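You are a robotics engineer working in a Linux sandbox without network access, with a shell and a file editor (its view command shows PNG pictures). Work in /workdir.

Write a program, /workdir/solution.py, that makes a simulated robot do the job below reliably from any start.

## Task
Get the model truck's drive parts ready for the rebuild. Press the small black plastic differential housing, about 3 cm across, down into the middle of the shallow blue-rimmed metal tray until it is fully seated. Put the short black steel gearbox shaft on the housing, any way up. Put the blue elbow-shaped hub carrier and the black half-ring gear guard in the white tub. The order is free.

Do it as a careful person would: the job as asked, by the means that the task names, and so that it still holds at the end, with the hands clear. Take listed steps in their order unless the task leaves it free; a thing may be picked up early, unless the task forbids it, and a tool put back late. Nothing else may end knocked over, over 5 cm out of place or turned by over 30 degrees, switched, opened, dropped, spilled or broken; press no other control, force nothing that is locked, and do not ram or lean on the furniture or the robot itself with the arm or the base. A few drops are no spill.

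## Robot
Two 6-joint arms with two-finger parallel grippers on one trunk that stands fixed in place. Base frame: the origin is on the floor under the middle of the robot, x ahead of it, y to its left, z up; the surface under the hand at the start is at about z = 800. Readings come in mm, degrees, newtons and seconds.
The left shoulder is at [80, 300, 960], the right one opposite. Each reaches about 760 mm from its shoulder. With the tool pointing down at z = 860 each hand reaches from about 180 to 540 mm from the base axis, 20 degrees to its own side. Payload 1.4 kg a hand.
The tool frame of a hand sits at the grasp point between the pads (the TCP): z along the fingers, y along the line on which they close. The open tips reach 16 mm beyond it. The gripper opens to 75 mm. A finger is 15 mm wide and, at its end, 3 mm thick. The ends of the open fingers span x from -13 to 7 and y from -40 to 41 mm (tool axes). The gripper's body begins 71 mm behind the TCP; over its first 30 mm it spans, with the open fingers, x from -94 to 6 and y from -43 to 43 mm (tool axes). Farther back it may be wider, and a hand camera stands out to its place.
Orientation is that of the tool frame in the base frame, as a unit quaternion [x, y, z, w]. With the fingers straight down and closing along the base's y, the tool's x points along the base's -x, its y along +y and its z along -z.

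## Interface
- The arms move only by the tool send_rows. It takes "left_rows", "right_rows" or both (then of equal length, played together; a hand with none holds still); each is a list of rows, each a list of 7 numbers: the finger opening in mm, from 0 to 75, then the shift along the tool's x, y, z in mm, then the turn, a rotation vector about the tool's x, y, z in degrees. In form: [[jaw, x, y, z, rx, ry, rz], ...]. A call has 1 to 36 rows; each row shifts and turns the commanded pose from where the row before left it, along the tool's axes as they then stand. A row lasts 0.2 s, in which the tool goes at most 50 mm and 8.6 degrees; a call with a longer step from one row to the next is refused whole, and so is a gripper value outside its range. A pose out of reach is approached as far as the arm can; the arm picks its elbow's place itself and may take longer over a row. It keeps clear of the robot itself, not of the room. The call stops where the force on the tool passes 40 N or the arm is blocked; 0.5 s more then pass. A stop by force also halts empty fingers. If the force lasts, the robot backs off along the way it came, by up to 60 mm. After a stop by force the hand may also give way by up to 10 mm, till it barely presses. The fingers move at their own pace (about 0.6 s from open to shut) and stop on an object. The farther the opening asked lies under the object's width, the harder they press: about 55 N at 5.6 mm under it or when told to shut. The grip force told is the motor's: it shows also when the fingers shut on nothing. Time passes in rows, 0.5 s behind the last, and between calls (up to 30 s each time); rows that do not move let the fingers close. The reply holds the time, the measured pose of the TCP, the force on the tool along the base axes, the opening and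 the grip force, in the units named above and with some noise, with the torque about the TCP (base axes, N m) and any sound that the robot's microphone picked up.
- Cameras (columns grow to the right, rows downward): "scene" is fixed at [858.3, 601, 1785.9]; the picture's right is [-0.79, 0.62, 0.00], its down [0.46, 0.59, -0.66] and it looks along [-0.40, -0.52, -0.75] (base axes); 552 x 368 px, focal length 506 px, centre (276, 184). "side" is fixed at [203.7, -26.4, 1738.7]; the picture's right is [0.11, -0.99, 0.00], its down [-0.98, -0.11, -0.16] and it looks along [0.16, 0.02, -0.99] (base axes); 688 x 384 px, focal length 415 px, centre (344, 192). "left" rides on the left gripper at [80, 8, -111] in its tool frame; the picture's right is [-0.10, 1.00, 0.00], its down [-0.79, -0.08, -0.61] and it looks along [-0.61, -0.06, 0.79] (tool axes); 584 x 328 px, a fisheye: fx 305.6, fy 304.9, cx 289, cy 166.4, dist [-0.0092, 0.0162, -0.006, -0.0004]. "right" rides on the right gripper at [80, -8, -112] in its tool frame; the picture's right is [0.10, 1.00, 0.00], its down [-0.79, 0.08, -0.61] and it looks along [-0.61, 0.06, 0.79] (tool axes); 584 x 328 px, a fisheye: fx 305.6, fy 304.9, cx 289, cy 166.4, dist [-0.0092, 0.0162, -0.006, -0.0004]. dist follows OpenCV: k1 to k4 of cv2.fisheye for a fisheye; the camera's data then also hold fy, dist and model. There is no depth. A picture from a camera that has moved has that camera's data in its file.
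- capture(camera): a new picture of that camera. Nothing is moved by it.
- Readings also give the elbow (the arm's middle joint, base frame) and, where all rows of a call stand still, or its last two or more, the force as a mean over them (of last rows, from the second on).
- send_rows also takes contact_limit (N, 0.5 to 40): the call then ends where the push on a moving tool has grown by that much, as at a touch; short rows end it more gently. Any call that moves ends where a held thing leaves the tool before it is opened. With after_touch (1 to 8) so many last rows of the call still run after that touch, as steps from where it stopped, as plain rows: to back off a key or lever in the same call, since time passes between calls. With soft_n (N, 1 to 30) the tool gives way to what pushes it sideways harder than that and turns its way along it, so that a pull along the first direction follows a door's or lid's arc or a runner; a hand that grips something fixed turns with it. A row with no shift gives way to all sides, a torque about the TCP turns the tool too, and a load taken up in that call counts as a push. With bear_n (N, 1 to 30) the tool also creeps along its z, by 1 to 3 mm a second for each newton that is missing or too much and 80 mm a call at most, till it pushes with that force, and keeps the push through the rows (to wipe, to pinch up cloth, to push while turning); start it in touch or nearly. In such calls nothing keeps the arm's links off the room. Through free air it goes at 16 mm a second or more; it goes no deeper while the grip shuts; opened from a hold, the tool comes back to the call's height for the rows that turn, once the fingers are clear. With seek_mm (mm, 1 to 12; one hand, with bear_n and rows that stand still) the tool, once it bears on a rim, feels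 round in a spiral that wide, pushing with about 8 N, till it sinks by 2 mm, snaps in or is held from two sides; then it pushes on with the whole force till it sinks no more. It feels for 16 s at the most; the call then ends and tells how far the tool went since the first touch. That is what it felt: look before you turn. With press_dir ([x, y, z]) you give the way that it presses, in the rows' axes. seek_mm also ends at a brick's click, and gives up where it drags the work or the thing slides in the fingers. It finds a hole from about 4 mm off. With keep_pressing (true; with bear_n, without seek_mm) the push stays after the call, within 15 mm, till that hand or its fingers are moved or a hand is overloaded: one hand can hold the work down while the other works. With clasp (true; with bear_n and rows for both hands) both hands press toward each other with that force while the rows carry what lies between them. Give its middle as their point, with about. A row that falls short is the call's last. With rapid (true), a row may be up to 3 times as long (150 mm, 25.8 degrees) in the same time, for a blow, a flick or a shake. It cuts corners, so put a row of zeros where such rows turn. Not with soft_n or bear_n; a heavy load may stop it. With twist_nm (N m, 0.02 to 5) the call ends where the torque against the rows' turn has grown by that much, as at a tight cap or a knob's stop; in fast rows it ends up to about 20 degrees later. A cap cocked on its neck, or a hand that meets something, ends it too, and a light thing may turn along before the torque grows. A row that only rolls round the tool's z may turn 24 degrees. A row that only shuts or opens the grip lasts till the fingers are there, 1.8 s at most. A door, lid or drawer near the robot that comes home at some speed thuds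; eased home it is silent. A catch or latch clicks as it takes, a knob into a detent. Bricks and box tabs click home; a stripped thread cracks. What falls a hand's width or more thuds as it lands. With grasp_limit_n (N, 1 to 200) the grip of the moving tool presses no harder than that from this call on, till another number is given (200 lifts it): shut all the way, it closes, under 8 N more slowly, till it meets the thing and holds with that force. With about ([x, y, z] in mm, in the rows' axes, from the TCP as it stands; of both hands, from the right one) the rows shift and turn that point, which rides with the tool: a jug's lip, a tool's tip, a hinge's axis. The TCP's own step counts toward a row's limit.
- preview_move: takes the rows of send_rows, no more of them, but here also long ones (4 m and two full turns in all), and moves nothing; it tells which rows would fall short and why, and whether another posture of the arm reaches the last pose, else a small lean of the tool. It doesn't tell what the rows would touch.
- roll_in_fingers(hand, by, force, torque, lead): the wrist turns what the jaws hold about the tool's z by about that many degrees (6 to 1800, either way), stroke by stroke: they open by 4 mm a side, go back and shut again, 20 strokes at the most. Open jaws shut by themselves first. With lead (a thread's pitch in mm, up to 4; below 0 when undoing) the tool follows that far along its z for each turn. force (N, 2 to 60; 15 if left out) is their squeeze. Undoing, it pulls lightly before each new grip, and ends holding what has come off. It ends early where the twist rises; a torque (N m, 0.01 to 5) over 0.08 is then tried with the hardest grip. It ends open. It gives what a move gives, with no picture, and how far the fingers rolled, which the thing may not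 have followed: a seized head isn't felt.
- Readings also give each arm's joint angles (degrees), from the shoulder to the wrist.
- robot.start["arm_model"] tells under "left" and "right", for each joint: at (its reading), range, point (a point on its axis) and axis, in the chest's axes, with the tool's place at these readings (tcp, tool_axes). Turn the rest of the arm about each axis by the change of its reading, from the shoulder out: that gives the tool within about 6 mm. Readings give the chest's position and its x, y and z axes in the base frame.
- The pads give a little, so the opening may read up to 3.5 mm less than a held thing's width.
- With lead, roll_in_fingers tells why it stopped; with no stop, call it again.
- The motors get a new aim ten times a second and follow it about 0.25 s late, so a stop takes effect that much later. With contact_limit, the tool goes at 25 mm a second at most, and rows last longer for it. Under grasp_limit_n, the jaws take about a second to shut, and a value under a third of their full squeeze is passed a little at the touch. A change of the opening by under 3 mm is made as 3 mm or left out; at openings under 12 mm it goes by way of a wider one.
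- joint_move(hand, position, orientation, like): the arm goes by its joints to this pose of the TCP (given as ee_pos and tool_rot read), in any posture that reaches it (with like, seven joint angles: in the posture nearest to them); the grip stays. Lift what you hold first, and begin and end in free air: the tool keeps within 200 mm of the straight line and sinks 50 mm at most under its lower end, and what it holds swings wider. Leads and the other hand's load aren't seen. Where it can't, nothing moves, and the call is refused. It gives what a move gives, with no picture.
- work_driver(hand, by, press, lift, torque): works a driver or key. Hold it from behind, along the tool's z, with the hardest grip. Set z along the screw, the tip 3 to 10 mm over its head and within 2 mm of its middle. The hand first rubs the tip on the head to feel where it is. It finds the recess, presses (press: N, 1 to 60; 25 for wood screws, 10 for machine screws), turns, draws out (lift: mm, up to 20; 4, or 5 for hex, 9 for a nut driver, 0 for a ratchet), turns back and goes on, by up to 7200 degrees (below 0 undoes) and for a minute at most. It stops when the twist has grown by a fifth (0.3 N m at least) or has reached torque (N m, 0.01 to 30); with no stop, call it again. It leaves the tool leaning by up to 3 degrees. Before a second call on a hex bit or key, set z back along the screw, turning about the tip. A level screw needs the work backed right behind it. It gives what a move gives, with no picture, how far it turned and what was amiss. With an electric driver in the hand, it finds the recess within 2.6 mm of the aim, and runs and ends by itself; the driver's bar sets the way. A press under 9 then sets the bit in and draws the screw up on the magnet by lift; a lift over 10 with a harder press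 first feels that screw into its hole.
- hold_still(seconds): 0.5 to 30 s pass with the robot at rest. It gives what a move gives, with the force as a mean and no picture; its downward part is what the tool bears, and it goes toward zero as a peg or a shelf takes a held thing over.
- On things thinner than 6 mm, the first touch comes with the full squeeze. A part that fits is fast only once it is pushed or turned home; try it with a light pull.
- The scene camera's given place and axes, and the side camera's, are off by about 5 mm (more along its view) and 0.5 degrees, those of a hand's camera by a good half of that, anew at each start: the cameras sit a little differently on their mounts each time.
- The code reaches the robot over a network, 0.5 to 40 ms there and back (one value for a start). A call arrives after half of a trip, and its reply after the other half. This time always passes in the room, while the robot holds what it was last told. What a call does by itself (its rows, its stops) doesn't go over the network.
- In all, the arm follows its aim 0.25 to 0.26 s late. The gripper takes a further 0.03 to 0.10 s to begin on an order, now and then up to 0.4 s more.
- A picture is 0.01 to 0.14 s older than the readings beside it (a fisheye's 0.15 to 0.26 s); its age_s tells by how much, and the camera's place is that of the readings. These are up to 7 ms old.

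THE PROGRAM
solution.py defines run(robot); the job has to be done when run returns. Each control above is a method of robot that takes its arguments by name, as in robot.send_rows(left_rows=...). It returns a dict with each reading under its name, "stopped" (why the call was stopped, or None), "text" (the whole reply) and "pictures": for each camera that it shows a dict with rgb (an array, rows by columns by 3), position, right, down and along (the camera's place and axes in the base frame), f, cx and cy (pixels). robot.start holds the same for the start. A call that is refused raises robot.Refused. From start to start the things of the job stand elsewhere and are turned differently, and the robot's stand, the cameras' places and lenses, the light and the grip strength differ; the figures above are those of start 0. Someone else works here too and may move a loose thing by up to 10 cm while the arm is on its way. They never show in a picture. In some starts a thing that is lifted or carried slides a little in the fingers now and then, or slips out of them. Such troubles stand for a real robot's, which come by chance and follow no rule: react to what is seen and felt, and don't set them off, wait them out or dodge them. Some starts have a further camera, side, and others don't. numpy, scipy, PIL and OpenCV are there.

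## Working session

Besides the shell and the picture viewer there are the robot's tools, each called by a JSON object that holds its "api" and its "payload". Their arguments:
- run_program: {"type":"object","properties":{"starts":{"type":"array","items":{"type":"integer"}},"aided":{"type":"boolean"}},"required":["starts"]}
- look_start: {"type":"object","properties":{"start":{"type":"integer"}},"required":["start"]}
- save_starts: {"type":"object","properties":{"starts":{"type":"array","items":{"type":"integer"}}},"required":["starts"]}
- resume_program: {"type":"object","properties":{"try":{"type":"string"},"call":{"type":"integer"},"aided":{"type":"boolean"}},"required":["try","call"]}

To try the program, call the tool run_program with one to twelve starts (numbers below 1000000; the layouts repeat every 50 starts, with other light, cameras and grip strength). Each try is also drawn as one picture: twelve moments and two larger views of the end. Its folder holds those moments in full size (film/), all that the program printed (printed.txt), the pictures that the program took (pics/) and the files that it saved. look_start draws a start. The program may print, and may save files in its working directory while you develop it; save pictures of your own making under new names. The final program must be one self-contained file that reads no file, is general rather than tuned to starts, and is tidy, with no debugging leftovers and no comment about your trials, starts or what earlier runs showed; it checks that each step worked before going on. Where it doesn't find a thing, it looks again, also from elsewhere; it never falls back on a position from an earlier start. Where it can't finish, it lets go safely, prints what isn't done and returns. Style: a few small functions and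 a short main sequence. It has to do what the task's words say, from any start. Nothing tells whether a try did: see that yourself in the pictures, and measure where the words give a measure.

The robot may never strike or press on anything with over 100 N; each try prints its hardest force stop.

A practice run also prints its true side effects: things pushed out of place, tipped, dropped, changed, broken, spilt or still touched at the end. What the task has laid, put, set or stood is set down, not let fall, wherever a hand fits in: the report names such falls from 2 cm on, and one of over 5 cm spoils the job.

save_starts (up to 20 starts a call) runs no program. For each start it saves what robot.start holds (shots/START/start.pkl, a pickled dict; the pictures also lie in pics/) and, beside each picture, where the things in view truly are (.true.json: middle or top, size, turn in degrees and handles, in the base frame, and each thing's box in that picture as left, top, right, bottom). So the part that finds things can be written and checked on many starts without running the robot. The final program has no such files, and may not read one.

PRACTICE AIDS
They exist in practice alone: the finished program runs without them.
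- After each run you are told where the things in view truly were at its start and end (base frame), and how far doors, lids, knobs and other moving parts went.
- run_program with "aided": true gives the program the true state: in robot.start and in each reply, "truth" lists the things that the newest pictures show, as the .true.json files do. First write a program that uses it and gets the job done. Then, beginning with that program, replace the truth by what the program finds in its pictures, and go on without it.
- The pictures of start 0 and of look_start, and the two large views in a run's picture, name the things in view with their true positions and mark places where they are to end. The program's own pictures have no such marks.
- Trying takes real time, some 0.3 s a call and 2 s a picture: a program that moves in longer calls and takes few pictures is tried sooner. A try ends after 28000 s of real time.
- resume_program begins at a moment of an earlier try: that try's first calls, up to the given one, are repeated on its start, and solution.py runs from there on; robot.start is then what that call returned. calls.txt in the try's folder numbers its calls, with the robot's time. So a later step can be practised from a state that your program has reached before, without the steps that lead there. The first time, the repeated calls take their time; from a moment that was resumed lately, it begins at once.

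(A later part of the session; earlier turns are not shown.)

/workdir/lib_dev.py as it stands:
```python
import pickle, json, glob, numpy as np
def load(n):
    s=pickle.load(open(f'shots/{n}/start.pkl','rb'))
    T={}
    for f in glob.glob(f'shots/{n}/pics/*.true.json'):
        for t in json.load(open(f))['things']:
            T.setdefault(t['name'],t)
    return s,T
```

View /workdir/v/scenes0.png

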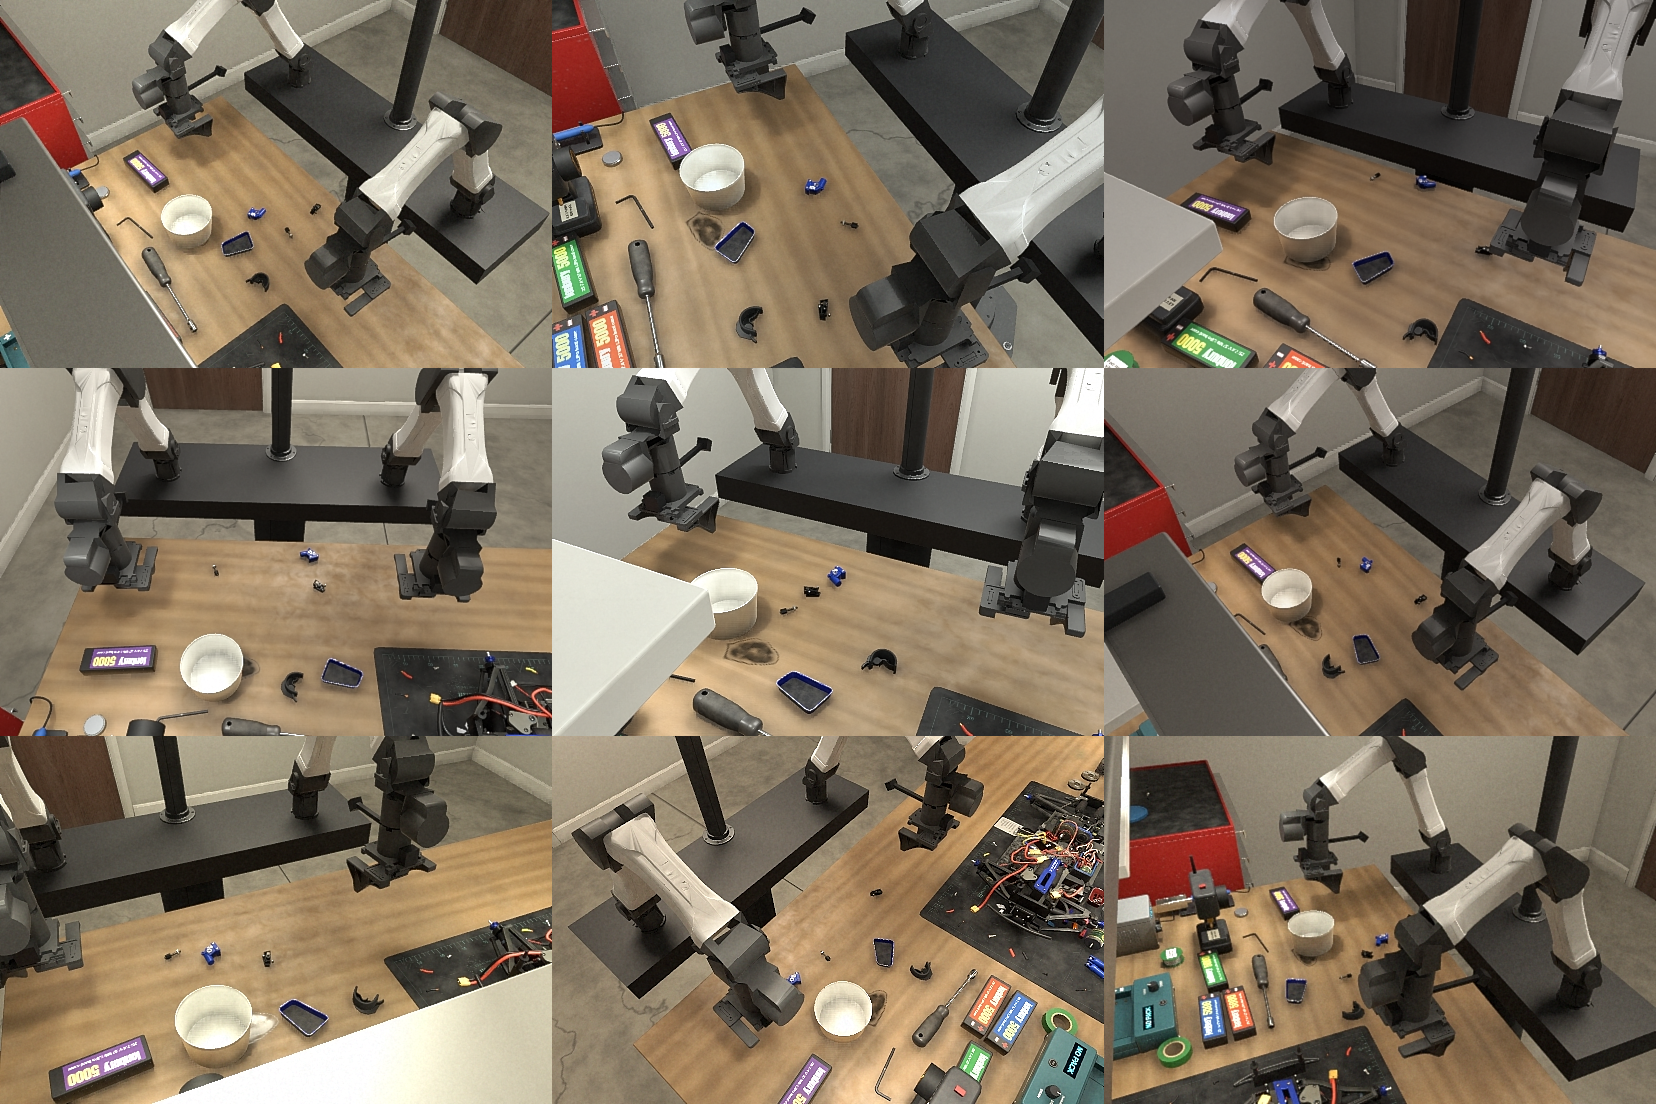

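```bash
cd /workdir; python3 -c "
from lib_dev import *
from PIL import Image
ims=[]
for n in [1,2,4,9,13,18,24,25]:
    s,T=load(n)
    ims.append(s['pictures']['side']['rgb'])
Image.fromarray(np.vstack([np.hstack(ims[i*2:i*2+2]) for i in range(4)])).save(f'v/sides.png')
import collections
D=collections.defaultdict(list)
for n in range(40):
    s,T=load(n)
    for k,t in T.items(): D[k].append(t.get('centre',t.get('top')))
for k,v in D.items():
    v=np.array(v); print(k,len(v),v.min(0),v.max(0))
"
```

```text
differential housing 40 [265. -59. 806.] [578. 262. 806.]
blue parts tray 40 [483. -88. 802.] [662. 137. 802.]
gearbox shaft 40 [ 249. -216.  805.] [523. 101. 805.]
blue hub carrier 40 [ 219. -188.  808.] [481. 133. 808.]
screw tub 40 [ 479. -200.  834.] [688. -41. 834.]
gear guard 40 [461.  19. 810.] [691. 226. 810.]
8 mm socket screw 23 [515. 274. 804.] [615. 374. 804.]
swollen battery pack 40 [ 525. -350.  815.] [ 675. -250.  815.]
wire offcut 40 [530. 215. 804.] [670. 561. 804.]
outer pack socket 40 [576. 258. 806.] [726. 358. 806.]
black battery lead 40 [593. 336. 852.] [743. 436. 852.]
red battery lead 40 [599. 334. 853.] [749. 434. 853.]
slanted shim 27 [625. 360. 804.] [775. 410. 804.]
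wide wedge shim 14 [631. 343. 804.] [731. 393. 804.]
front right wheel hub 35 [517. 359. 854.] [667. 459. 854.]
black power lead 11 [594. 434. 873.] [744. 484. 873.]
open tin of tip tinner 8 [ 645. -265.  805.] [ 745. -265.  805.]
red power lead 5 [649. 427. 877.] [699. 427. 877.]
12 mm socket screw 3 [612. 517. 804.] [662. 567. 804.]
balance plug 6 [558. 388. 847.] [658. 488. 847.]
front outer door latch 1 [692. 447. 869.] [692. 447. 869.]
```

View /workdir/v/sides.png

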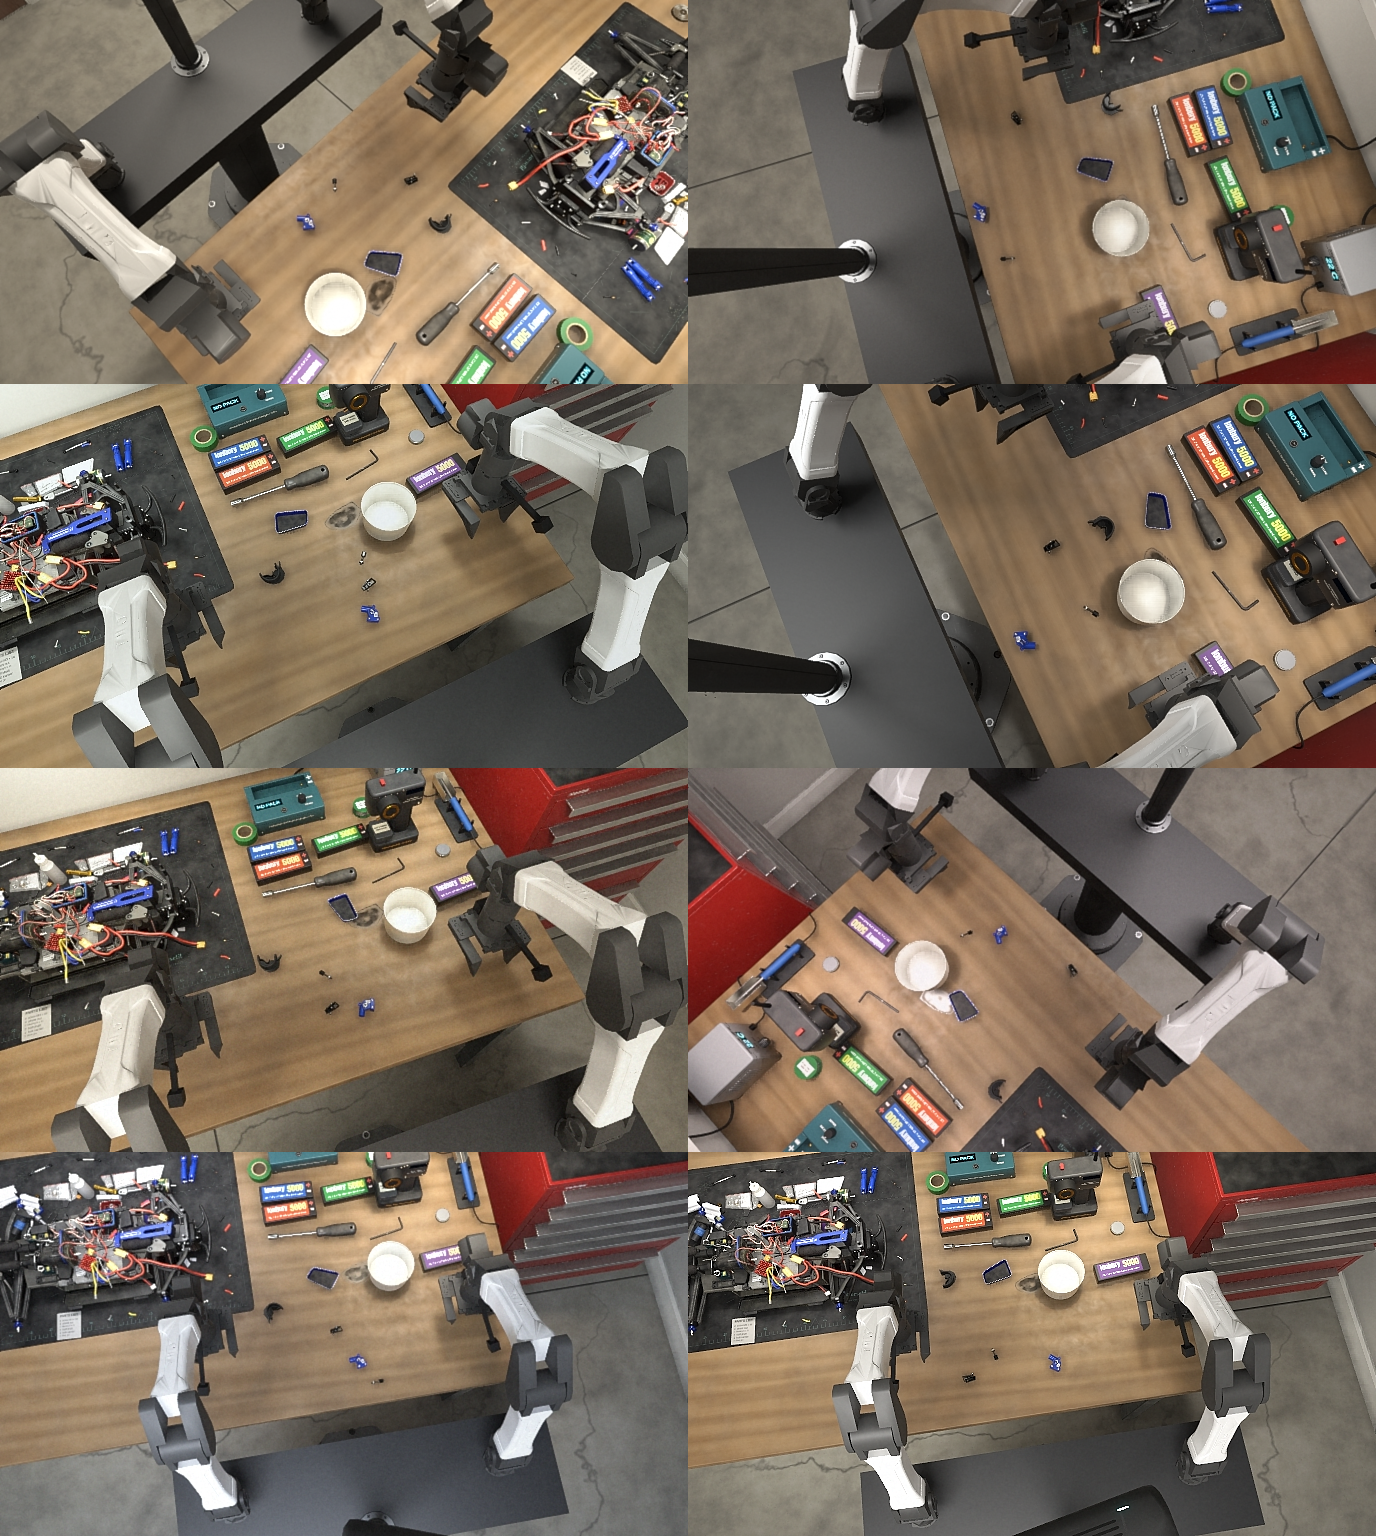

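```bash
cd /workdir; cat > solution.py <<'E'
import numpy as np, pickle, os
from scipy.spatial.transform import Rotation as Rot

def pose(r, h):
    return np.array(r[h+'_ee_pos'], float), Rot.from_quat(r[h+'_tool_rot']).as_matrix()

def tool_R(yaw, tilt=0.0, roll=0.0):
    R0 = np.diag([-1., 1, -1])
    return Rot.from_euler('z', yaw, degrees=True).as_matrix() @ Rot.from_euler('y', -tilt, degrees=True).as_matrix() @ R0 @ Rot.from_euler('z', roll, degrees=True).as_matrix()

class Arm:
    def __init__(s, robot, h):
        s.robot, s.h = robot, h
        s.p, s.R = pose(robot.start, h)
        s.jaw = 75
    def go(s, p, R, jaw=None, step=30, **kw):
        if jaw is not None: s.jaw = jaw
        p = np.array(p, float)
        rv = Rot.from_matrix(s.R.T @ R).as_rotvec()
        n = int(max(1, np.ceil(np.linalg.norm(p - s.p) / step), np.ceil(np.degrees(np.linalg.norm(rv)) / 7)))
        rows = []
        Rc = s.R
        for i in range(n):
            rows.append([s.jaw, *(Rc.T @ (p - s.p) / n), *np.degrees(rv / n)])
            Rc = Rc @ Rot.from_rotvec(rv / n).as_matrix()
        rows = [[float(x) for x in r] for r in rows]
        r = s.robot.send_rows(**{s.h + '_rows': rows}, **kw)
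        s.p, s.R = p, R
        mp, mR = pose(r, s.h)
        print(s.h, 'cmd', p.round(1), 'err', (mp - p).round(1), 'rot', np.degrees(Rot.from_matrix(mR @ R.T).as_rotvec()).round(1), r['stopped'], r[s.h+'_force'], r[s.h+'_joint angles'], list(r['pictures']))
        return r

def run(robot):
    print(os.getcwd(), [a for a in dir(robot) if not a.startswith('_')])
    T = {t['name']: t for t in robot.start['truth']}
    log = []
    A = Arm(robot, 'left')
    first = True
    for name in ['differential housing', 'gearbox shaft', 'blue hub carrier', 'gear guard', 'blue parts tray']:
        c = np.array(T[name].get('centre', T[name].get('top')))
        az = np.degrees(np.arctan2(c[1] - 300, c[0] - 60))
        d = np.hypot(c[1] - 300, c[0] - 60)
        tilt = np.clip((d - 440) / 4, 0, 35)
        for roll in (-60, 0, 60):
            R = tool_R(az, tilt, roll)
            p = c + [0, 0, 55] + 25 * R[:, 0] * [1, 1, 0] * 0
            r = A.go(p, R)
            if first: print(r['text']); print(r.keys()); first = False
            q = robot.capture(camera='left')
            log.append((name, roll, q))
        A.go(A.p + [0, 0, 40], A.R)
    print(q['text'], q.keys())
    pickle.dump(log, open('log.pkl', 'wb'))
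E
```

```text
(no output)
```

{"api": "run_program", "payload": {"starts": [0], "aided": true}}

```text
start 0: the program ran to its end; ended at 47 s after 35 calls; force stops 0; side effects: none; picture: runs/003_start0/film.png
truly, at the start (base frame, mm): differential housing middle [308.0, 60.0, 806.0], turned -121.0 degrees; blue parts tray top [520.0, 27.0, 802.0], turned -20.0 degrees; gearbox shaft middle [403.0, 73.0, 805.0], turned 139.0 degrees; blue hub carrier middle [429.0, -18.0, 808.0], turned -157.0 degrees; screw tub middle [581.0, -79.0, 834.0], turned 176.0 degrees; gear guard middle [534.0, 135.0, 810.0], turned 102.0 degrees; 8 mm socket screw middle [565.0, 324.0, 804.0], turned -90.0 degrees; swollen battery pack middle [575.0, -300.0, 815.0], turned -85.0 degrees; wire offcut middle [580.0, 265.0, 804.0], turned -90.0 degrees; wire offcut middle [620.0, 246.0, 804.0], turned -90.0 degrees; outer pack socket middle [626.0, 308.0, 806.0], turned -16.0 degrees; black battery lead middle [643.0, 386.0, 852.0]; red battery lead middle [649.0, 384.0, 853.0]; wire offcut middle [562.0, 511.0, 804.0], turned -90.0 degrees; slanted shim middle [675.0, 360.0, 804.0], turned -108.0 degrees; wide wedge shim middle [681.0, 343.0, 804.0], turned -90.0 degrees
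truly, at the end (base frame, mm): differential housing middle [289.0, 2.0, 806.0], turned -122.0 degrees; blue parts tray top [520.0, 27.0, 802.0], turned -20.0 degrees; gearbox shaft middle [403.0, 73.0, 805.0], turned 139.0 degrees; blue hub carrier middle [429.0, -18.0, 808.0], turned -157.0 degrees; screw tub middle [581.0, -79.0, 834.0], turned 176.0 degrees; gear guard middle [534.0, 135.0, 810.0], turned 102.0 degrees; blue parts tray middle [519.0, 30.0, 806.0], turned 0.0 degrees; swollen battery pack middle [575.0, -300.0, 815.0], turned -85.0 degrees; nut driver middle [700.0, 30.0, 815.0], turned 86.0 degrees; wire offcut middle [620.0, 246.0, 804.0], turned -90.0 degrees; battery pack middle [765.0, 80.0, 812.0], turned -89.0 degrees; hex key middle [685.0, -160.0, 802.0], turned -80.0 degrees; outer pack socket middle [626.0, 308.0, 806.0], turned -16.0 degrees; open tin of tip tinner middle [695.0, -315.0, 805.0], turned -90.0 degrees; battery pack middle [800.0, -80.0, 812.0], turned -86.0 degrees; battery pack middle [820.0, 80.0, 812.0], turned -92.0 degrees
truly, parts that move: steering wheel turns from -35 (shut) to 35 (open) degrees: -0 at the start, -0 to -0 on the way, -0 at the end; front right wheel hub turns from 0 (shut) to 360 (open) degrees: 0 at the start, 0 to 0 on the way, 0 at the end
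.2] []
left cmd [308.  60. 861.] err [ 0.2  0.6 -3. ] rot [0.7 0.7 0.4] None [3.7, -3.1, -0.5] [49.8, 27.0, 0.0, 99.5, 54.4, 89.9, -53.9] []
left cmd [308.  60. 901.] err [-1.3  1.5 -4.8] rot [0.7 0.7 0.2] None [-0.8, 1.4, -2.3] [49.9, 24.0, 0.0, 94.7, 62.3, 89.9, -53.9] []
left cmd [403.  73. 860.] err [ 0.  -1.7  4.3] rot [-0.3 -0.4 -0.6] None [0.9, -0.6, 0.7] [28.7, 39.7, 0.0, 77.4, 62.4, 90.0, 54.6] []
left cmd [403.  73. 860.] err [1.2 0.  3.1] rot [-0.2 -0.4  0.4] None [-4.1, 2.6, -0.7] [33.4, 44.7, 0.0, 69.1, 65.7, 90.0, 0.3] []
left cmd [403.  73. 860.] err [-0.2  1.7 -5.4] rot [0.4 0.6 0.4] None [7.6, -5.4, -0.8] [38.3, 41.0, 0.0, 77.6, 62.1, 90.0, -54.8] []
left cmd [403.  73. 900.] err [-0.9  2.6 -7.6] rot [0.4 0.6 0.3] None [1.6, -1.8, -1.6] [38.3, 39.0, 0.0, 72.3, 69.5, 90.0, -54.9] []
left cmd [429. -18. 863.] err [-2.2  0.9 -7.6] rot [ 0.4  1.  -0.4] None [-3.2, 2.5, -2.4] [36.1, 47.7, 0.0, 65.8, 55.9, 88.7, 55.1] []
left cmd [429. -18. 863.] err [1.7 0.8 2.9] rot [-0.6 -0.1  0.2] None [4.6, -3.1, 0.7] [40.4, 52.1, 0.0, 54.4, 61.3, 89.6, -0.1] []
left cmd [429. -18. 863.] err [ 0.2  2.  -8. ] rot [0.5 0.7 0.4] None [4.1, -3.2, -2.3] [45.1, 47.7, 0.0, 65.8, 55.6, 90.8, -55.3] []
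left cmd [429. -18. 903.] err [ -0.2   1.4 -10.4] rot [0.4 0.7 0.3] None [-2.3, 4.7, -2.4] [45.2, 46.5, 0.0, 59.3, 63.2, 90.8, -55.3] []
left cmd [534. 135. 865.] err [-0.7 -2.  -4.4] rot [ 0.   0.4 -0.7] None [8.8, -2.7, 0.4] [14.8, 47.2, 0.0, 66.0, 51.8, 88.6, 55.2] []
left cmd [534. 135. 865.] err [1.4 0.8 2.5] rot [-0.3 -0.4  0.2] None [1.8, 0.5, -0.3] [19.0, 51.7, 0.0, 55.0, 57.3, 89.9, 0.0] []
left cmd [534. 135. 865.] err [-1.2  1.7 -8.3] rot [-0.   0.9  0.3] None [-3.5, 1.7, -2.0] [23.5, 47.4, 0.0, 66.4, 51.6, 90.9, -55.4] []
left cmd [534. 135. 905.] err [ -0.1   1.3 -11.3] rot [0.1 1.  0.3] None [-4.1, 2.9, -2.7] [23.5, 46.7, 0.0, 59.3, 59.7, 90.9, -55.4] []
left cmd [520.  27. 857.] err [-1.1  1.2 -8.1] rot [ 0.5  1.  -0.5] None [7.4, -2.1, 0.5] [26.1, 48.4, 0.0, 68.3, 40.8, 88.0, 55.4] []
left cmd [520.  27. 857.] err [ 1.4 -0.2  4. ] rot [-0.8 -0.5 -0.1] None [5.0, -2.7, 0.6] [30.4, 51.3, 0.0, 58.7, 45.5, 89.4, -0.1] []
left cmd [520.  27. 857.] err [-1.1  1.3 -8.6] rot [0.3 1.  0.1] None [6.4, -3.7, -0.3] [35.0, 48.2, 0.0, 68.7, 40.4, 91.5, -55.9] []
left cmd [520.  27. 897.] err [ -0.8   1.3 -13.3] rot [ 0.3  1.  -0.1] None [-1.5, 0.6, -1.9] [35.0, 46.6, 0.0, 63.4, 47.4, 91.5, -56.0] []
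taken dict_keys(['stopped', 'text', 'taken', 'truth', 'pictures'])
```

```bash
cd /workdir; ls runs/003_start0 runs/003_start0/pics; head -30 runs/003_start0/printed.txt; head -12 runs/003_start0/calls.txt; python3 -c "
import pickle,numpy as np
from PIL import Image
L=pickle.load(open('runs/003_start0/log.pkl','rb'))
print(L[0][2]['truth'][:2], L[0][2]['taken'])
ims=[q['pictures']['left']['rgb'] for n,r,q in L]
Image.fromarray(np.vstack([np.hstack(ims[i*3:i*3+3]) for i in range(5)])).save('v/a.png')
"
```

```text
runs/003_start0:
calls.txt
film
film.png
log.pkl
pics
printed.txt
solution.py

runs/003_start0/pics:
000_left.json
000_left.png
000_right.json
000_right.png
000_scene.json
000_scene.png
000_side.json
000_side.png
002_left.json
002_left.png
004_left.json
004_left.png
007_left.json
007_left.png
011_left.json
011_left.png
013_left.json
013_left.png
015_left.json
015_left.png
019_left.json
019_left.png
022_left.json
022_left.png
024_left.json
024_left.png
028_left.json
028_left.png
030_left.json
030_left.png
032_left.json
032_left.png
036_left.json
036_left.png
039_left.json
039_left.png
041_left.json
041_left.png
/workdir/runs/003_start0 ['Refused', 'start']
left cmd [308.  60. 861.] err [-1.6  4.   1.1] rot [-0.3  0.2 -0.2] None [-5.7, 5.5, -0.2] [37.7, 25.3, 0.0, 101.1, 53.8, 89.6, 53.3] []
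t: 2.4
left_ee_pos: [306.4, 64.0, 862.1]
left_tool_rot: [-0.137, 0.991, -0.002, -0.002]
left_force: [-5.7, 5.5, -0.2]
left_ft_torque: [0.02, 0.02, -0.07]
left_opening: 75.0
left_gripper_force: 0.0
left_joint angles: [37.7, 25.3, 0.0, 101.1, 53.8, 89.6, 53.3]
left_elbow: [165.0, 219.0, 1199.1]
right_ee_pos: [399.3, -299.2, 884.5]
right_tool_rot: [-0.006, 1.0, -0.003, 0.004]
right_force: [-0.3, 0.1, -0.1]
right_ft_torque: [0.02, 0.0, 0.01]
right_opening: 75.0
right_gripper_force: 0.1
right_joint angles: [0.4, 26.8, 0.0, 93.2, 59.5, 90.3, -0.3]
right_elbow: [199.0, -299.0, 1196.2]
left joints allow a turn about the tool's z of: [180.0, -60.0]
chest position: [0.1, 0.2, 960.0]
chest axes: [[1.0, 0.0, 0.0], [0.0, 1.0, 0.0], [0.0, 0.0, 1.0]]
dict_keys(['stopped', 'text', 't', 'left_ee_pos', 'left_tool_rot', 'left_force', 'left_ft_torque', 'left_opening', 'left_gripper_force', 'left_joint angles', 'left_elbow', 'right_ee_pos', 'right_tool_rot', 'right_force', 'right_ft_torque', 'right_opening', 'right_gripper_force', 'right_joint angles', 'right_elbow', "left joints allow a turn about the tool's z of", 'chest position', 'chest axes', 'truth', 'pictures'])
left cmd [308.  60. 861.] err [0.7 1.9 1.2] rot [-0.1 -0.1  0.5] None [-0.3, 0.6, -0.6] [43.7, 29.7, 0.0, 94.2, 56.0, 89.9, 0.2] []
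left cmd [308.  60. 861.] err [ 0.2  0.6 -3. ] rot [0.7 0.7 0.4] None [3.7, -3.1, -0.5] [49.8, 27.0, 0.0, 99.5, 54.4, 89.9, -53.9] []
left cmd [308.  60. 901.] err [-1.3  1.5 -4.8] rot [0.7 0.7 0.2] None [-0.8, 1.4, -2.3] [49.9, 24.0, 0.0, 94.7, 62.3, 89.9, -53.9] []
left cmd [403.  73. 860.] err [ 0.  -1.7  4.3] rot [-0.3 -0.4 -0.6] None [0.9, -0.6, 0.7] [28.7, 39.7, 0.0, 77.4, 62.4, 90.0, 54.6] []
left cmd [403.  73. 860.] err [1.2 0.  3.1] rot [-0.2 -0.4  0.4] None [-4.1, 2.6, -0.7] [33.4, 44.7, 0.0, 69.1, 65.7, 90.0, 0.3] []
left cmd [403.  73. 860.] err [-0.2  1.7 -5.4] rot [0.4 0.6 0.4] None [7.6, -5.4, -0.8] [38.3, 41.0, 0.0, 77.6, 62.1, 90.0, -54.8] []
left cmd [403.  73. 900.] err [-0.9  2.6 -7.6] rot [0.4 0.6 0.3] None [1.6, -1.8, -1.6] [38.3, 39.0, 0.0, 72.3, 69.5, 90.0, -54.9] []
1 2.4 s send_rows
2 2.4 s capture
3 4.7 s send_rows
4 4.7 s capture
5 7.0 s send_rows
6 7.0 s capture
7 7.9 s send_rows
8 12.2 s send_rows
9 12.2 s capture
10 14.6 s send_rows
11 14.6 s capture
12 17.0 s send_rows
[{'name': 'differential housing', 'centre': [292.0, 11.0, 806.0], 'size': [27.0, 29.0, 13.0], 'yaw': -122.0, 'tilt': 0, 'foot_top_z': [800.0, 813.0]}, {'name': 'blue parts tray', 'top': [520.0, 27.0, 802.0], 'size': [44.0, 28.0], 'yaw': -20.0}] 
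```

View /workdir/v/a.png

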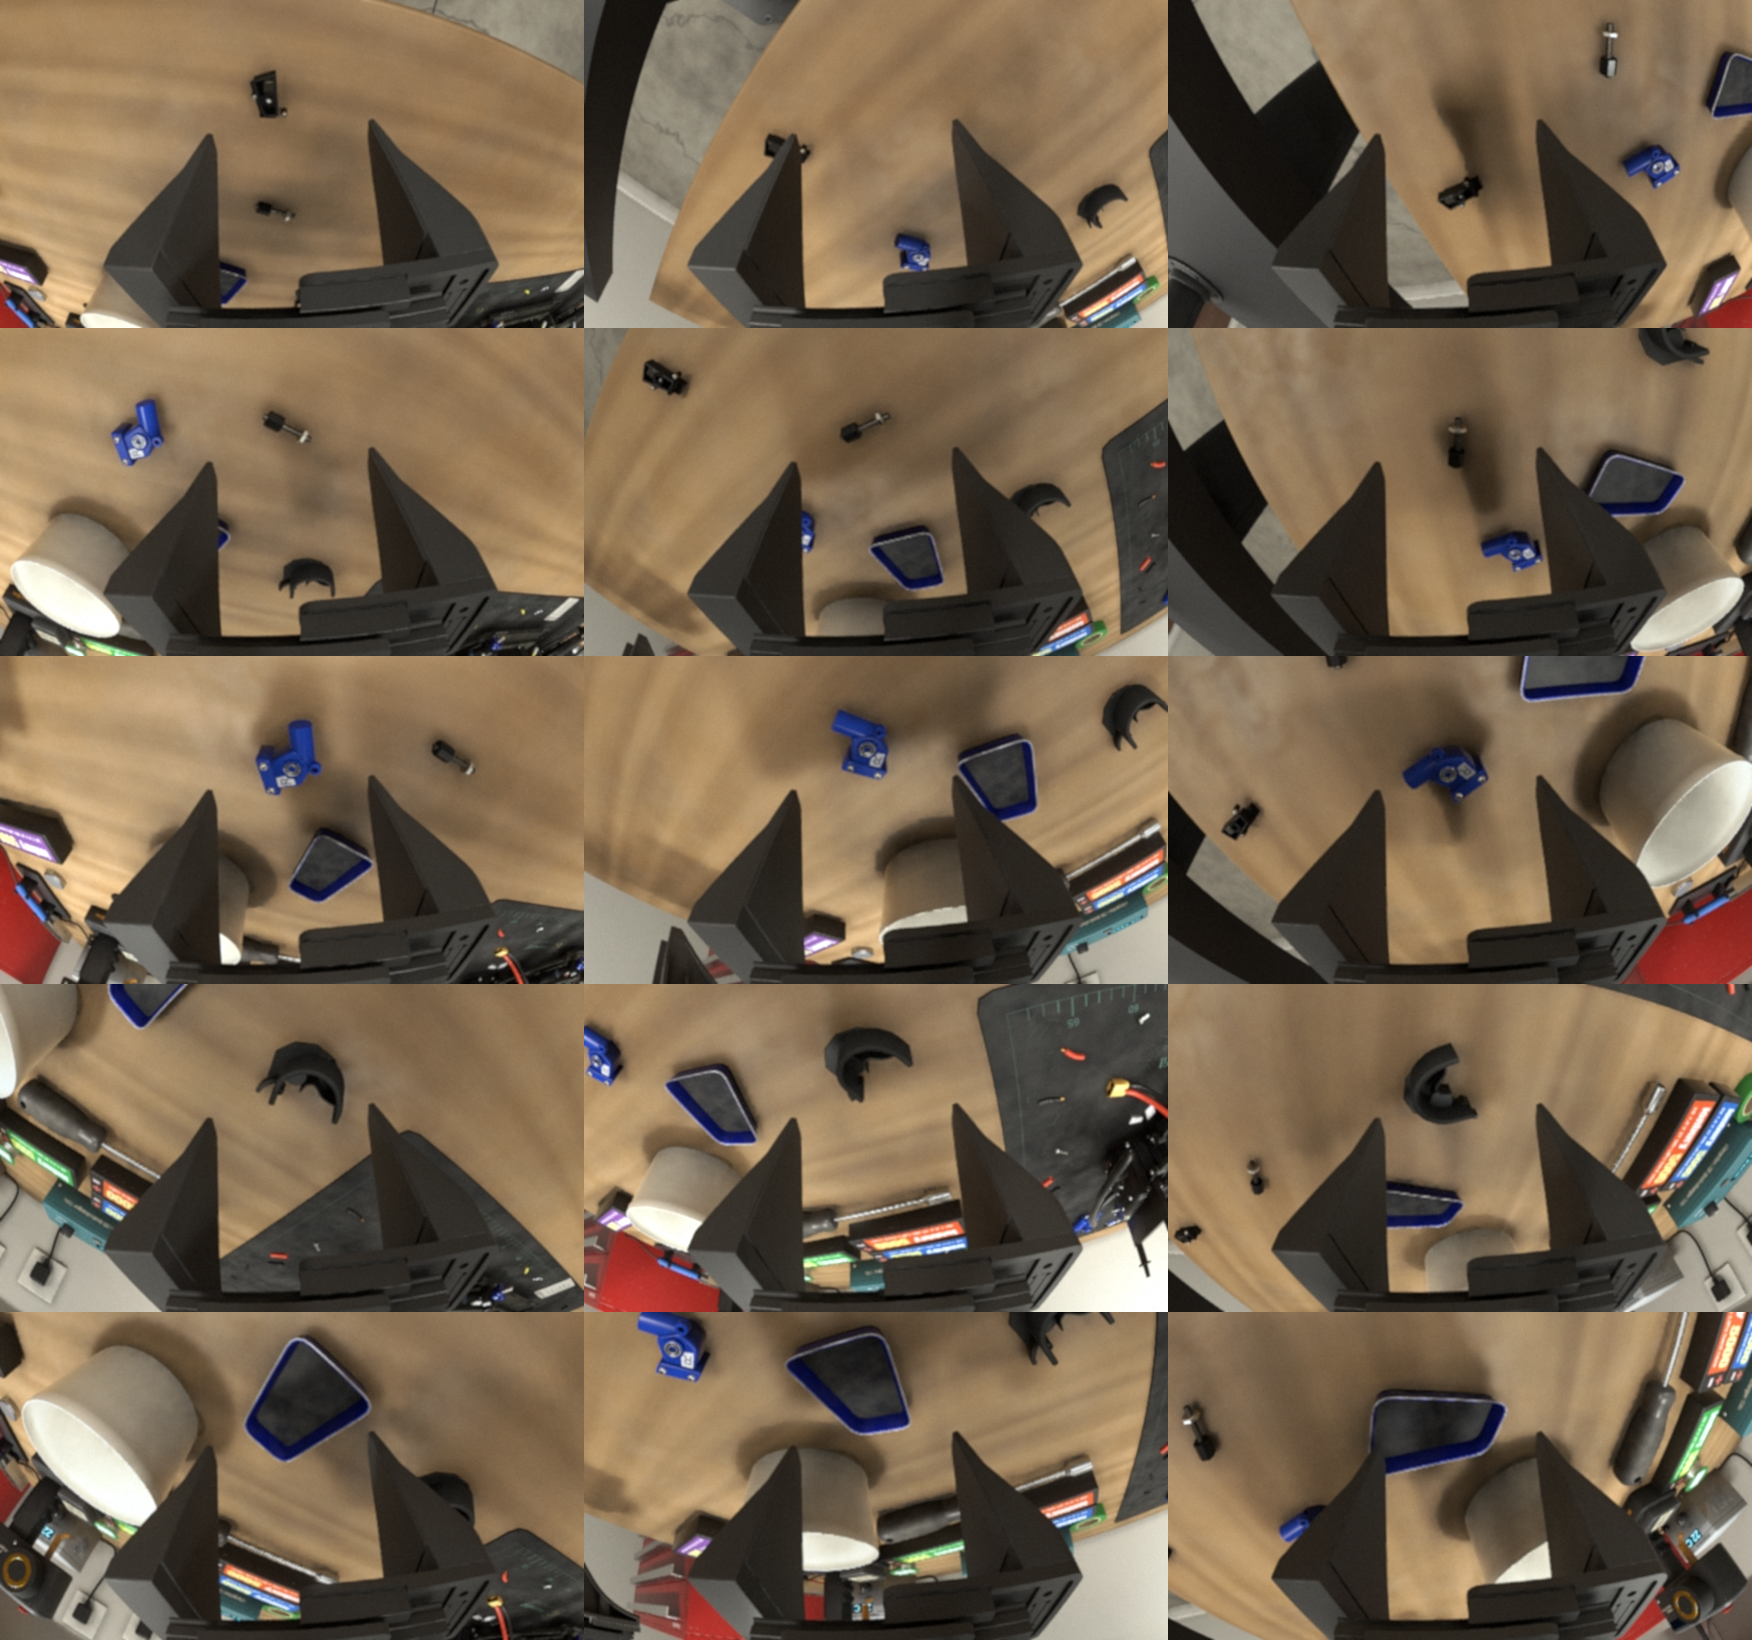

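```bash
cd /workdir; python3 -c "
import pickle,numpy as np,cv2
from PIL import Image
L=pickle.load(open('runs/003_start0/log.pkl','rb'))
ims=[q['pictures']['left']['rgb'] for n,r,q in L]
def crop(i,x,y,r=36):
    c=ims[i][y-r:y+r,x-r:x+r].astype(np.float32)/255
    return cv2.resize((c**0.55*255).astype(np.uint8),None,fx=5,fy=5,interpolation=cv2.INTER_CUBIC)
a=[crop(0,267,95),crop(2,292,192),crop(4,80,50),crop(8,72,165)]
b=[crop(3,287,99),crop(4,281,98),crop(5,289,115),crop(2,440,50)]
Image.fromarray(np.vstack([np.hstack(a),np.hstack(b)])).save('v/a.png')
from lib_dev import *
for n in range(40):
    s,T=load(n)
    o=[]
    for k in ['differential housing','gearbox shaft','blue parts tray','blue hub carrier','gear guard','screw tub']:
        c=T[k].get('centre',T[k].get('top'))
        o.append('%s %3d/%3d'%(k.split()[-1],np.hypot(c[0]-60,c[1]-300),np.hypot(c[0]-60,c[1]+300)))
    print(n,'  '.join(o))
"
```

```text
0 housing 345/437  shaft 411/506  tray 534/564  carrier 487/464  guard 501/643  tub 644/565
1 housing 468/641  shaft 428/470  tray 615/597  carrier 512/419  guard 584/705  tub 687/541
2 housing 310/587  shaft 429/285  tray 497/553  carrier 315/364  guard 521/696  tub 584/479
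3 housing 376/510  shaft 524/321  tray 550/683  carrier 319/442  guard 606/644  tub 673/566
4 housing 493/431  shaft 547/473  tray 612/649  carrier 435/402  guard 488/621  tub 650/493
5 housing 334/479  shaft 546/385  tray 490/616  carrier 475/373  guard 575/673  tub 646/548
6 housing 458/525  shaft 512/366  tray 580/642  carrier 480/428  guard 554/719  tub 641/563
7 housing 373/557  shaft 527/414  tray 546/549  carrier 598/363  guard 622/640  tub 684/496
8 housing 484/405  shaft 502/500  tray 602/607  carrier 480/337  guard 461/593  tub 632/461
9 housing 424/499  shaft 527/420  tray 624/654  carrier 443/314  guard 520/575  tub 613/500
10 housing 410/542  shaft 543/321  tray 518/584  carrier 427/371  guard 529/699  tub 657/563
11 housing 345/381  shaft 406/409  tray 603/566  carrier 463/424  guard 501/595  tub 665/462
12 housing 392/638  shaft 394/413  tray 553/609  carrier 322/432  guard 572/700  tub 634/505
13 housing 468/500  shaft 538/555  tray 709/642  carrier 495/439  guard 553/675  tub 721/529
14 housing 435/462  shaft 611/339  tray 629/539  carrier 410/401  guard 613/651  tub 686/480
15 housing 456/531  shaft 491/293  tray 534/656  carrier 439/335  guard 423/644  tub 586/495
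16 housing 255/593  shaft 462/484  tray 488/578  carrier 415/365  guard 423/627  tub 579/531
17 housing 355/509  shaft 395/403  tray 576/573  carrier 429/303  guard 496/646  tub 651/505
18 housing 351/507  shaft 597/441  tray 624/606  carrier 513/421  guard 628/777  tub 692/559
19 housing 433/611  shaft 461/329  tray 605/599  carrier 563/405  guard 568/707  tub 665/525
20 housing 421/541  shaft 569/342  tray 528/508  carrier 365/440  guard 523/617  tub 633/466
21 housing 428/591  shaft 548/350  tray 517/532  carrier 291/426  guard 525/731  tub 590/494
22 housing 365/669  shaft 490/362  tray 540/643  carrier 336/447  guard 574/764  tub 598/504
23 housing 336/393  shaft 533/427  tray 567/564  carrier 397/330  guard 482/615  tub 641/434
24 housing 473/487  shaft 434/327  tray 587/610  carrier 436/394  guard 471/644  tub 674/527
25 housing 319/554  shaft 396/527  tray 601/666  carrier 453/394  guard 570/748  tub 643/552
26 housing 465/438  shaft 391/441  tray 596/697  carrier 502/496  guard 524/602  tub 632/504
27 housing 505/530  shaft 563/425  tray 644/635  carrier 490/414  guard 587/701  tub 708/576
28 housing 412/546  shaft 533/353  tray 583/596  carrier 537/455  guard 665/694  tub 722/548
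29 housing 366/468  shaft 467/389  tray 550/586  carrier 316/377  guard 515/646  tub 597/458
30 housing 559/647  shaft 576/529  tray 660/652  carrier 415/426  guard 652/765  tub 763/649
31 housing 334/556  shaft 438/385  tray 570/600  carrier 462/586  guard 624/702  tub 643/552
32 housing 420/645  shaft 488/364  tray 511/607  carrier 386/496  guard 583/711  tub 572/527
33 housing 395/588  shaft 530/542  tray 614/702  carrier 437/499  guard 614/805  tub 671/614
34 housing 442/627  shaft 601/384  tray 551/548  carrier 496/312  guard 558/666  tub 647/499
35 housing 381/525  shaft 476/384  tray 637/636  carrier 428/464  guard 623/719  tub 741/569
36 housing 341/450  shaft 414/353  tray 533/592  carrier 450/483  guard 424/611  tub 576/485
37 housing 479/636  shaft 570/415  tray 646/704  carrier 391/507  guard 623/750  tub 625/554
38 housing 358/600  shaft 465/356  tray 577/581  carrier 327/516  guard 446/576  tub 615/445
39 housing 350/531  shaft 434/489  tray 559/585  carrier 490/327  guard 497/672  tub 641/511
```

View /workdir/v/a.png

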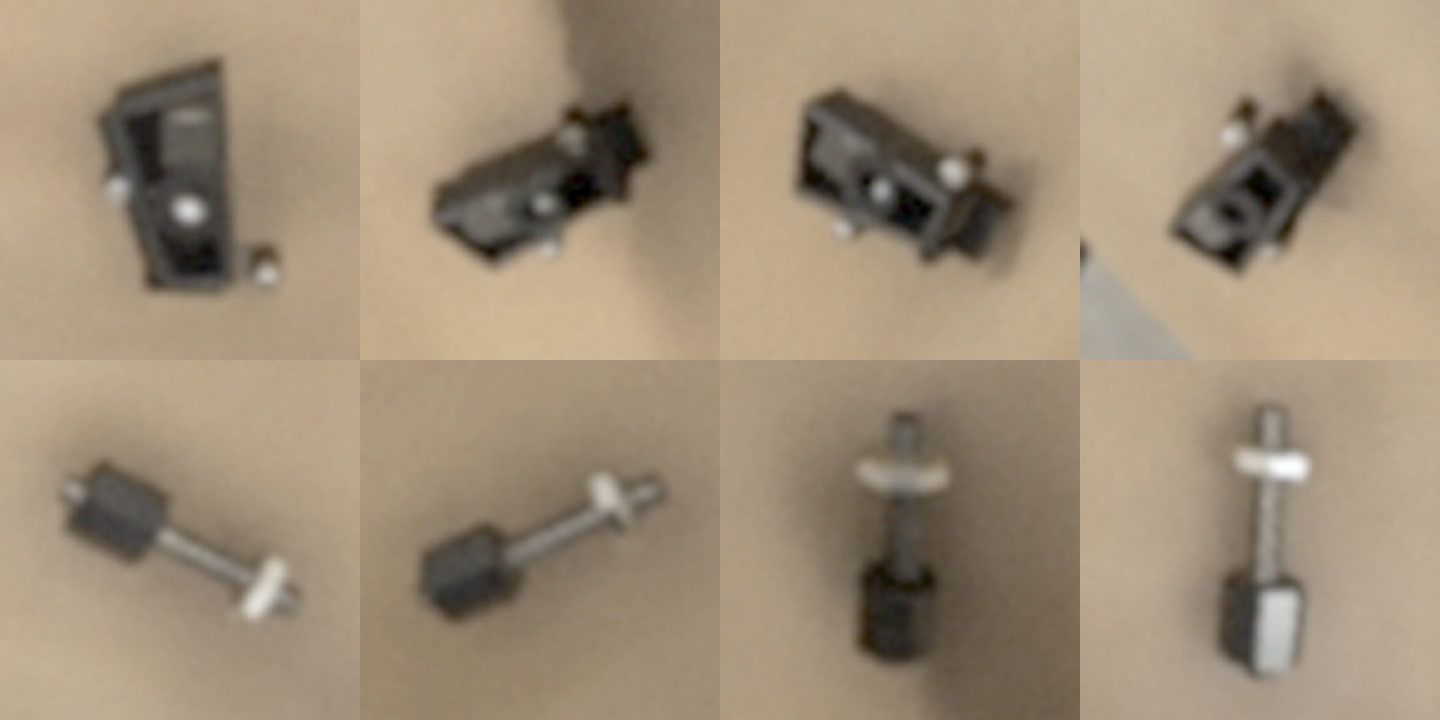

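```bash
cd /workdir; mkdir -p dev
cat > dev/kin.py <<'E'
import numpy as np, pickle
from scipy.spatial.transform import Rotation as Rot
def rot(ax, deg): return Rot.from_euler(ax, deg, degrees=True).as_matrix()
def pose(r, h): return np.array(r[h+'_ee_pos'], float), Rot.from_quat(r[h+'_tool_rot']).as_matrix()
def tool_R(yaw, tilt=0.0, lean=0.0):
    return rot('z', yaw) @ rot('y', -tilt) @ np.diag([-1., 1, -1]) @ rot('x', lean)
def fk(m, q, chest=np.array([0,0,960.])):
    R = np.eye(3); t = np.zeros(3)
    for a, p, q0, qq in zip(m['axis'], m['point'], m['at'], q):
        a = np.array(a); p = np.array(p)
        if not a.any(): continue
        Rj = Rot.from_rotvec(a/np.linalg.norm(a)*np.radians(qq-q0)).as_matrix()
        t = t + R @ (p - Rj @ p); R = R @ Rj
    A = Rot.from_matrix(np.array(m['tool_axes']).T).as_matrix()
    return R @ np.array(m['tcp']) + t + chest, R @ A
SIDE = {'left': 1, 'right': -1}
def ik(h, p, R):
    """joint readings (7) or None; also wrist distance"""
    s = SIDE[h]
    W = p - 166.5*R[:,2] - 44.0*R[:,0] - np.array([60, 300*s, 960.])
    az = np.arctan2(W[1], W[0])
    Rz = rot('z', np.degrees(az))
    L = Rz.T @ R
    z = L[:,2]
    out = np.arcsin(z[1]); pitch = np.arctan2(z[2], z[0])
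    P = np.array([np.hypot(W[0], W[1]) - 20, W[2]]) - 73.8*np.array([np.cos(pitch), np.sin(pitch)])
    d = np.hypot(*P); a, b = 264.0, 252.3
    dd = min(d, a+b-1e-6)
    d1 = np.arctan2(P[1], P[0]) + np.arccos((a*a+dd*dd-b*b)/(2*a*dd))
    bend = np.pi - np.arccos((a*a+b*b-dd*dd)/(2*a*b))
    x0 = np.array([np.sin(pitch), 0, -np.cos(pitch)]); y0 = np.cross(z, x0)
    roll = np.arctan2(L[:,0] @ y0, L[:,0] @ x0)
    D = np.degrees
    return np.array([-s*D(az), 90-D(d1), 0, D(bend)+13.76, D(d1-bend-pitch)-13.76, 90+s*D(out), -s*D(roll)]), d
class Logged:
    def __init__(s, robot):
        s.r = robot; s.start = robot.start; s.Refused = robot.Refused; s.log = [('start', {}, robot.start)]
    def __getattr__(s, n):
        f = getattr(s.r, n)
        def g(**k):
            r = f(**k); s.log.append((n, k, r)); return r
        return g
    def note(s, **k): s.log.append(('note', k, None))
    def save(s): pickle.dump(s.log, open('log.pkl', 'wb'))
class Arm:
    def __init__(s, robot, h):
        s.robot, s.h = robot, h
        s.r = robot.start
        s.p, s.R = pose(robot.start, h)
        s.jaw = 75
    @property
    def mp(s): return pose(s.r, s.h)[0]
    @property
    def mR(s): return pose(s.r, s.h)[1]
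    def sync(s): s.p, s.R = pose(s.r, s.h)
    def go(s, p, R=None, jaw=None, step=30, still=0, say=True, **kw):
        if jaw is not None: s.jaw = jaw
        if R is None: R = s.R
        p = np.array(p, float)
        rv = Rot.from_matrix(s.R.T @ R).as_rotvec()
        n = int(max(1, np.ceil(np.linalg.norm(p - s.p) / step), np.ceil(np.degrees(np.linalg.norm(rv)) / 7)))
        rows = []
        Rc = s.R
        for i in range(n):
            rows.append([s.jaw, *(Rc.T @ (p - s.p) / n), *np.degrees(rv / n)])
            Rc = Rc @ Rot.from_rotvec(rv / n).as_matrix()
        rows += [[s.jaw,0,0,0,0,0,0]]*still
        rows = [[float(x) for x in r] for r in rows]
        r = s.r = s.robot.send_rows(**{s.h + '_rows': rows}, **kw)
        s.p, s.R = p, R
        mp, mR = pose(r, s.h)
        if say: print(s.h, 'cmd', p.round(1), 'err', (mp - p).round(1), 'dq', (np.array(r[s.h+'_joint angles'])-ik(s.h,p,R)[0]).round(1), r['stopped'], r[s.h+'_force'], r[s.h+'_opening'], [ (k,v) for k,v in r.items() if 'sound' in k or 'hear' in k])
        return r
    def reach(s, p, R=None, n=2, **k):
        p = np.array(p, float)
        s.go(p, R, **k)
        for i in range(n-1):
            s.go(s.p + p - s.mp, **k)
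E
python3 -c "
import sys; sys.path.insert(0,'dev')
from kin import *
from lib_dev import *
s,T=load(0)
rng=np.random.default_rng(0)
for h in ['left','right']:
    m=s['arm_model'][h]
    for i in range(5):
        q=np.array(m['at'])+rng.uniform(-30,30,7); q[2]=0
        p,R=fk(m,q); print(h,(ik(h,p,R)[0]-q).round(2))
"
cat > solution.py <<'E'
import sys; sys.path.insert(0,'/workdir/dev')
from kin import *
def run(robot):
    robot = Logged(robot)
    T = {t['name']: t for t in robot.start['truth']}
    A = Arm(robot, 'left')
    def upd(r):
        for t in r['truth']: T[t['name']] = t
    def ok(h,p,R):
        q,d = ik(h,p,R)
        return d<505 and abs(q[6])<112 and abs(q[4])<84 and abs(q[5]-90)<80
    # friction test
    R = tool_R(-30, 20)
    c = np.array([450, 120, 900.])
    A.go(c, R)
    for ax in ([0,0,1],[.866,-.5,0],[.5,.866,0]):
        for d in [3]*6+[-3]*8+[3]*2:
            A.go(A.p + d*np.array(ax))
    for name in ['differential housing', 'gearbox shaft']:
        for tilt, hgt in ((0, 32), (25, 28)):
            for yaw in range(-150, 91, 30):
                c = np.array(T[name]['centre'])
                R = tool_R(yaw, tilt)
                p = c + [0,0,hgt] - rot('z',yaw) @ [(5 if tilt==0 else -30),0,0]
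                if not ok('left',p,R): continue
                A.go(A.p+[0,0,40], say=False)
                A.go(p+[0,0,40], R, say=False)
                A.reach(p, R, still=1)
                robot.note(name=name, yaw=yaw, tilt=tilt)
                upd(robot.capture(camera='left'))
    robot.save()
E
```

```text
left [ 0.02 -0.01  0.    0.01  0.    0.01  0.02]
left [ 0.02 -0.01  0.    0.01  0.01  0.    0.01]
left [-0.   -0.01  0.    0.01  0.    0.   -0.01]
left [ 0.02  0.    0.   -0.01  0.01 -0.    0.02]
left [ 0.01 -0.01  0.    0.01  0.    0.01  0.  ]
right [-0.   -0.02  0.    0.01  0.01  0.01 -0.  ]
right [ 0.   -0.02  0.    0.01  0.01  0.   -0.  ]
right [-0.01 -0.02  0.    0.01  0.01  0.01 -0.01]
right [-0.   -0.02  0.    0.04 -0.02  0.   -0.01]
right [-0.01 -0.02  0.    0.04 -0.02  0.   -0.01]
```

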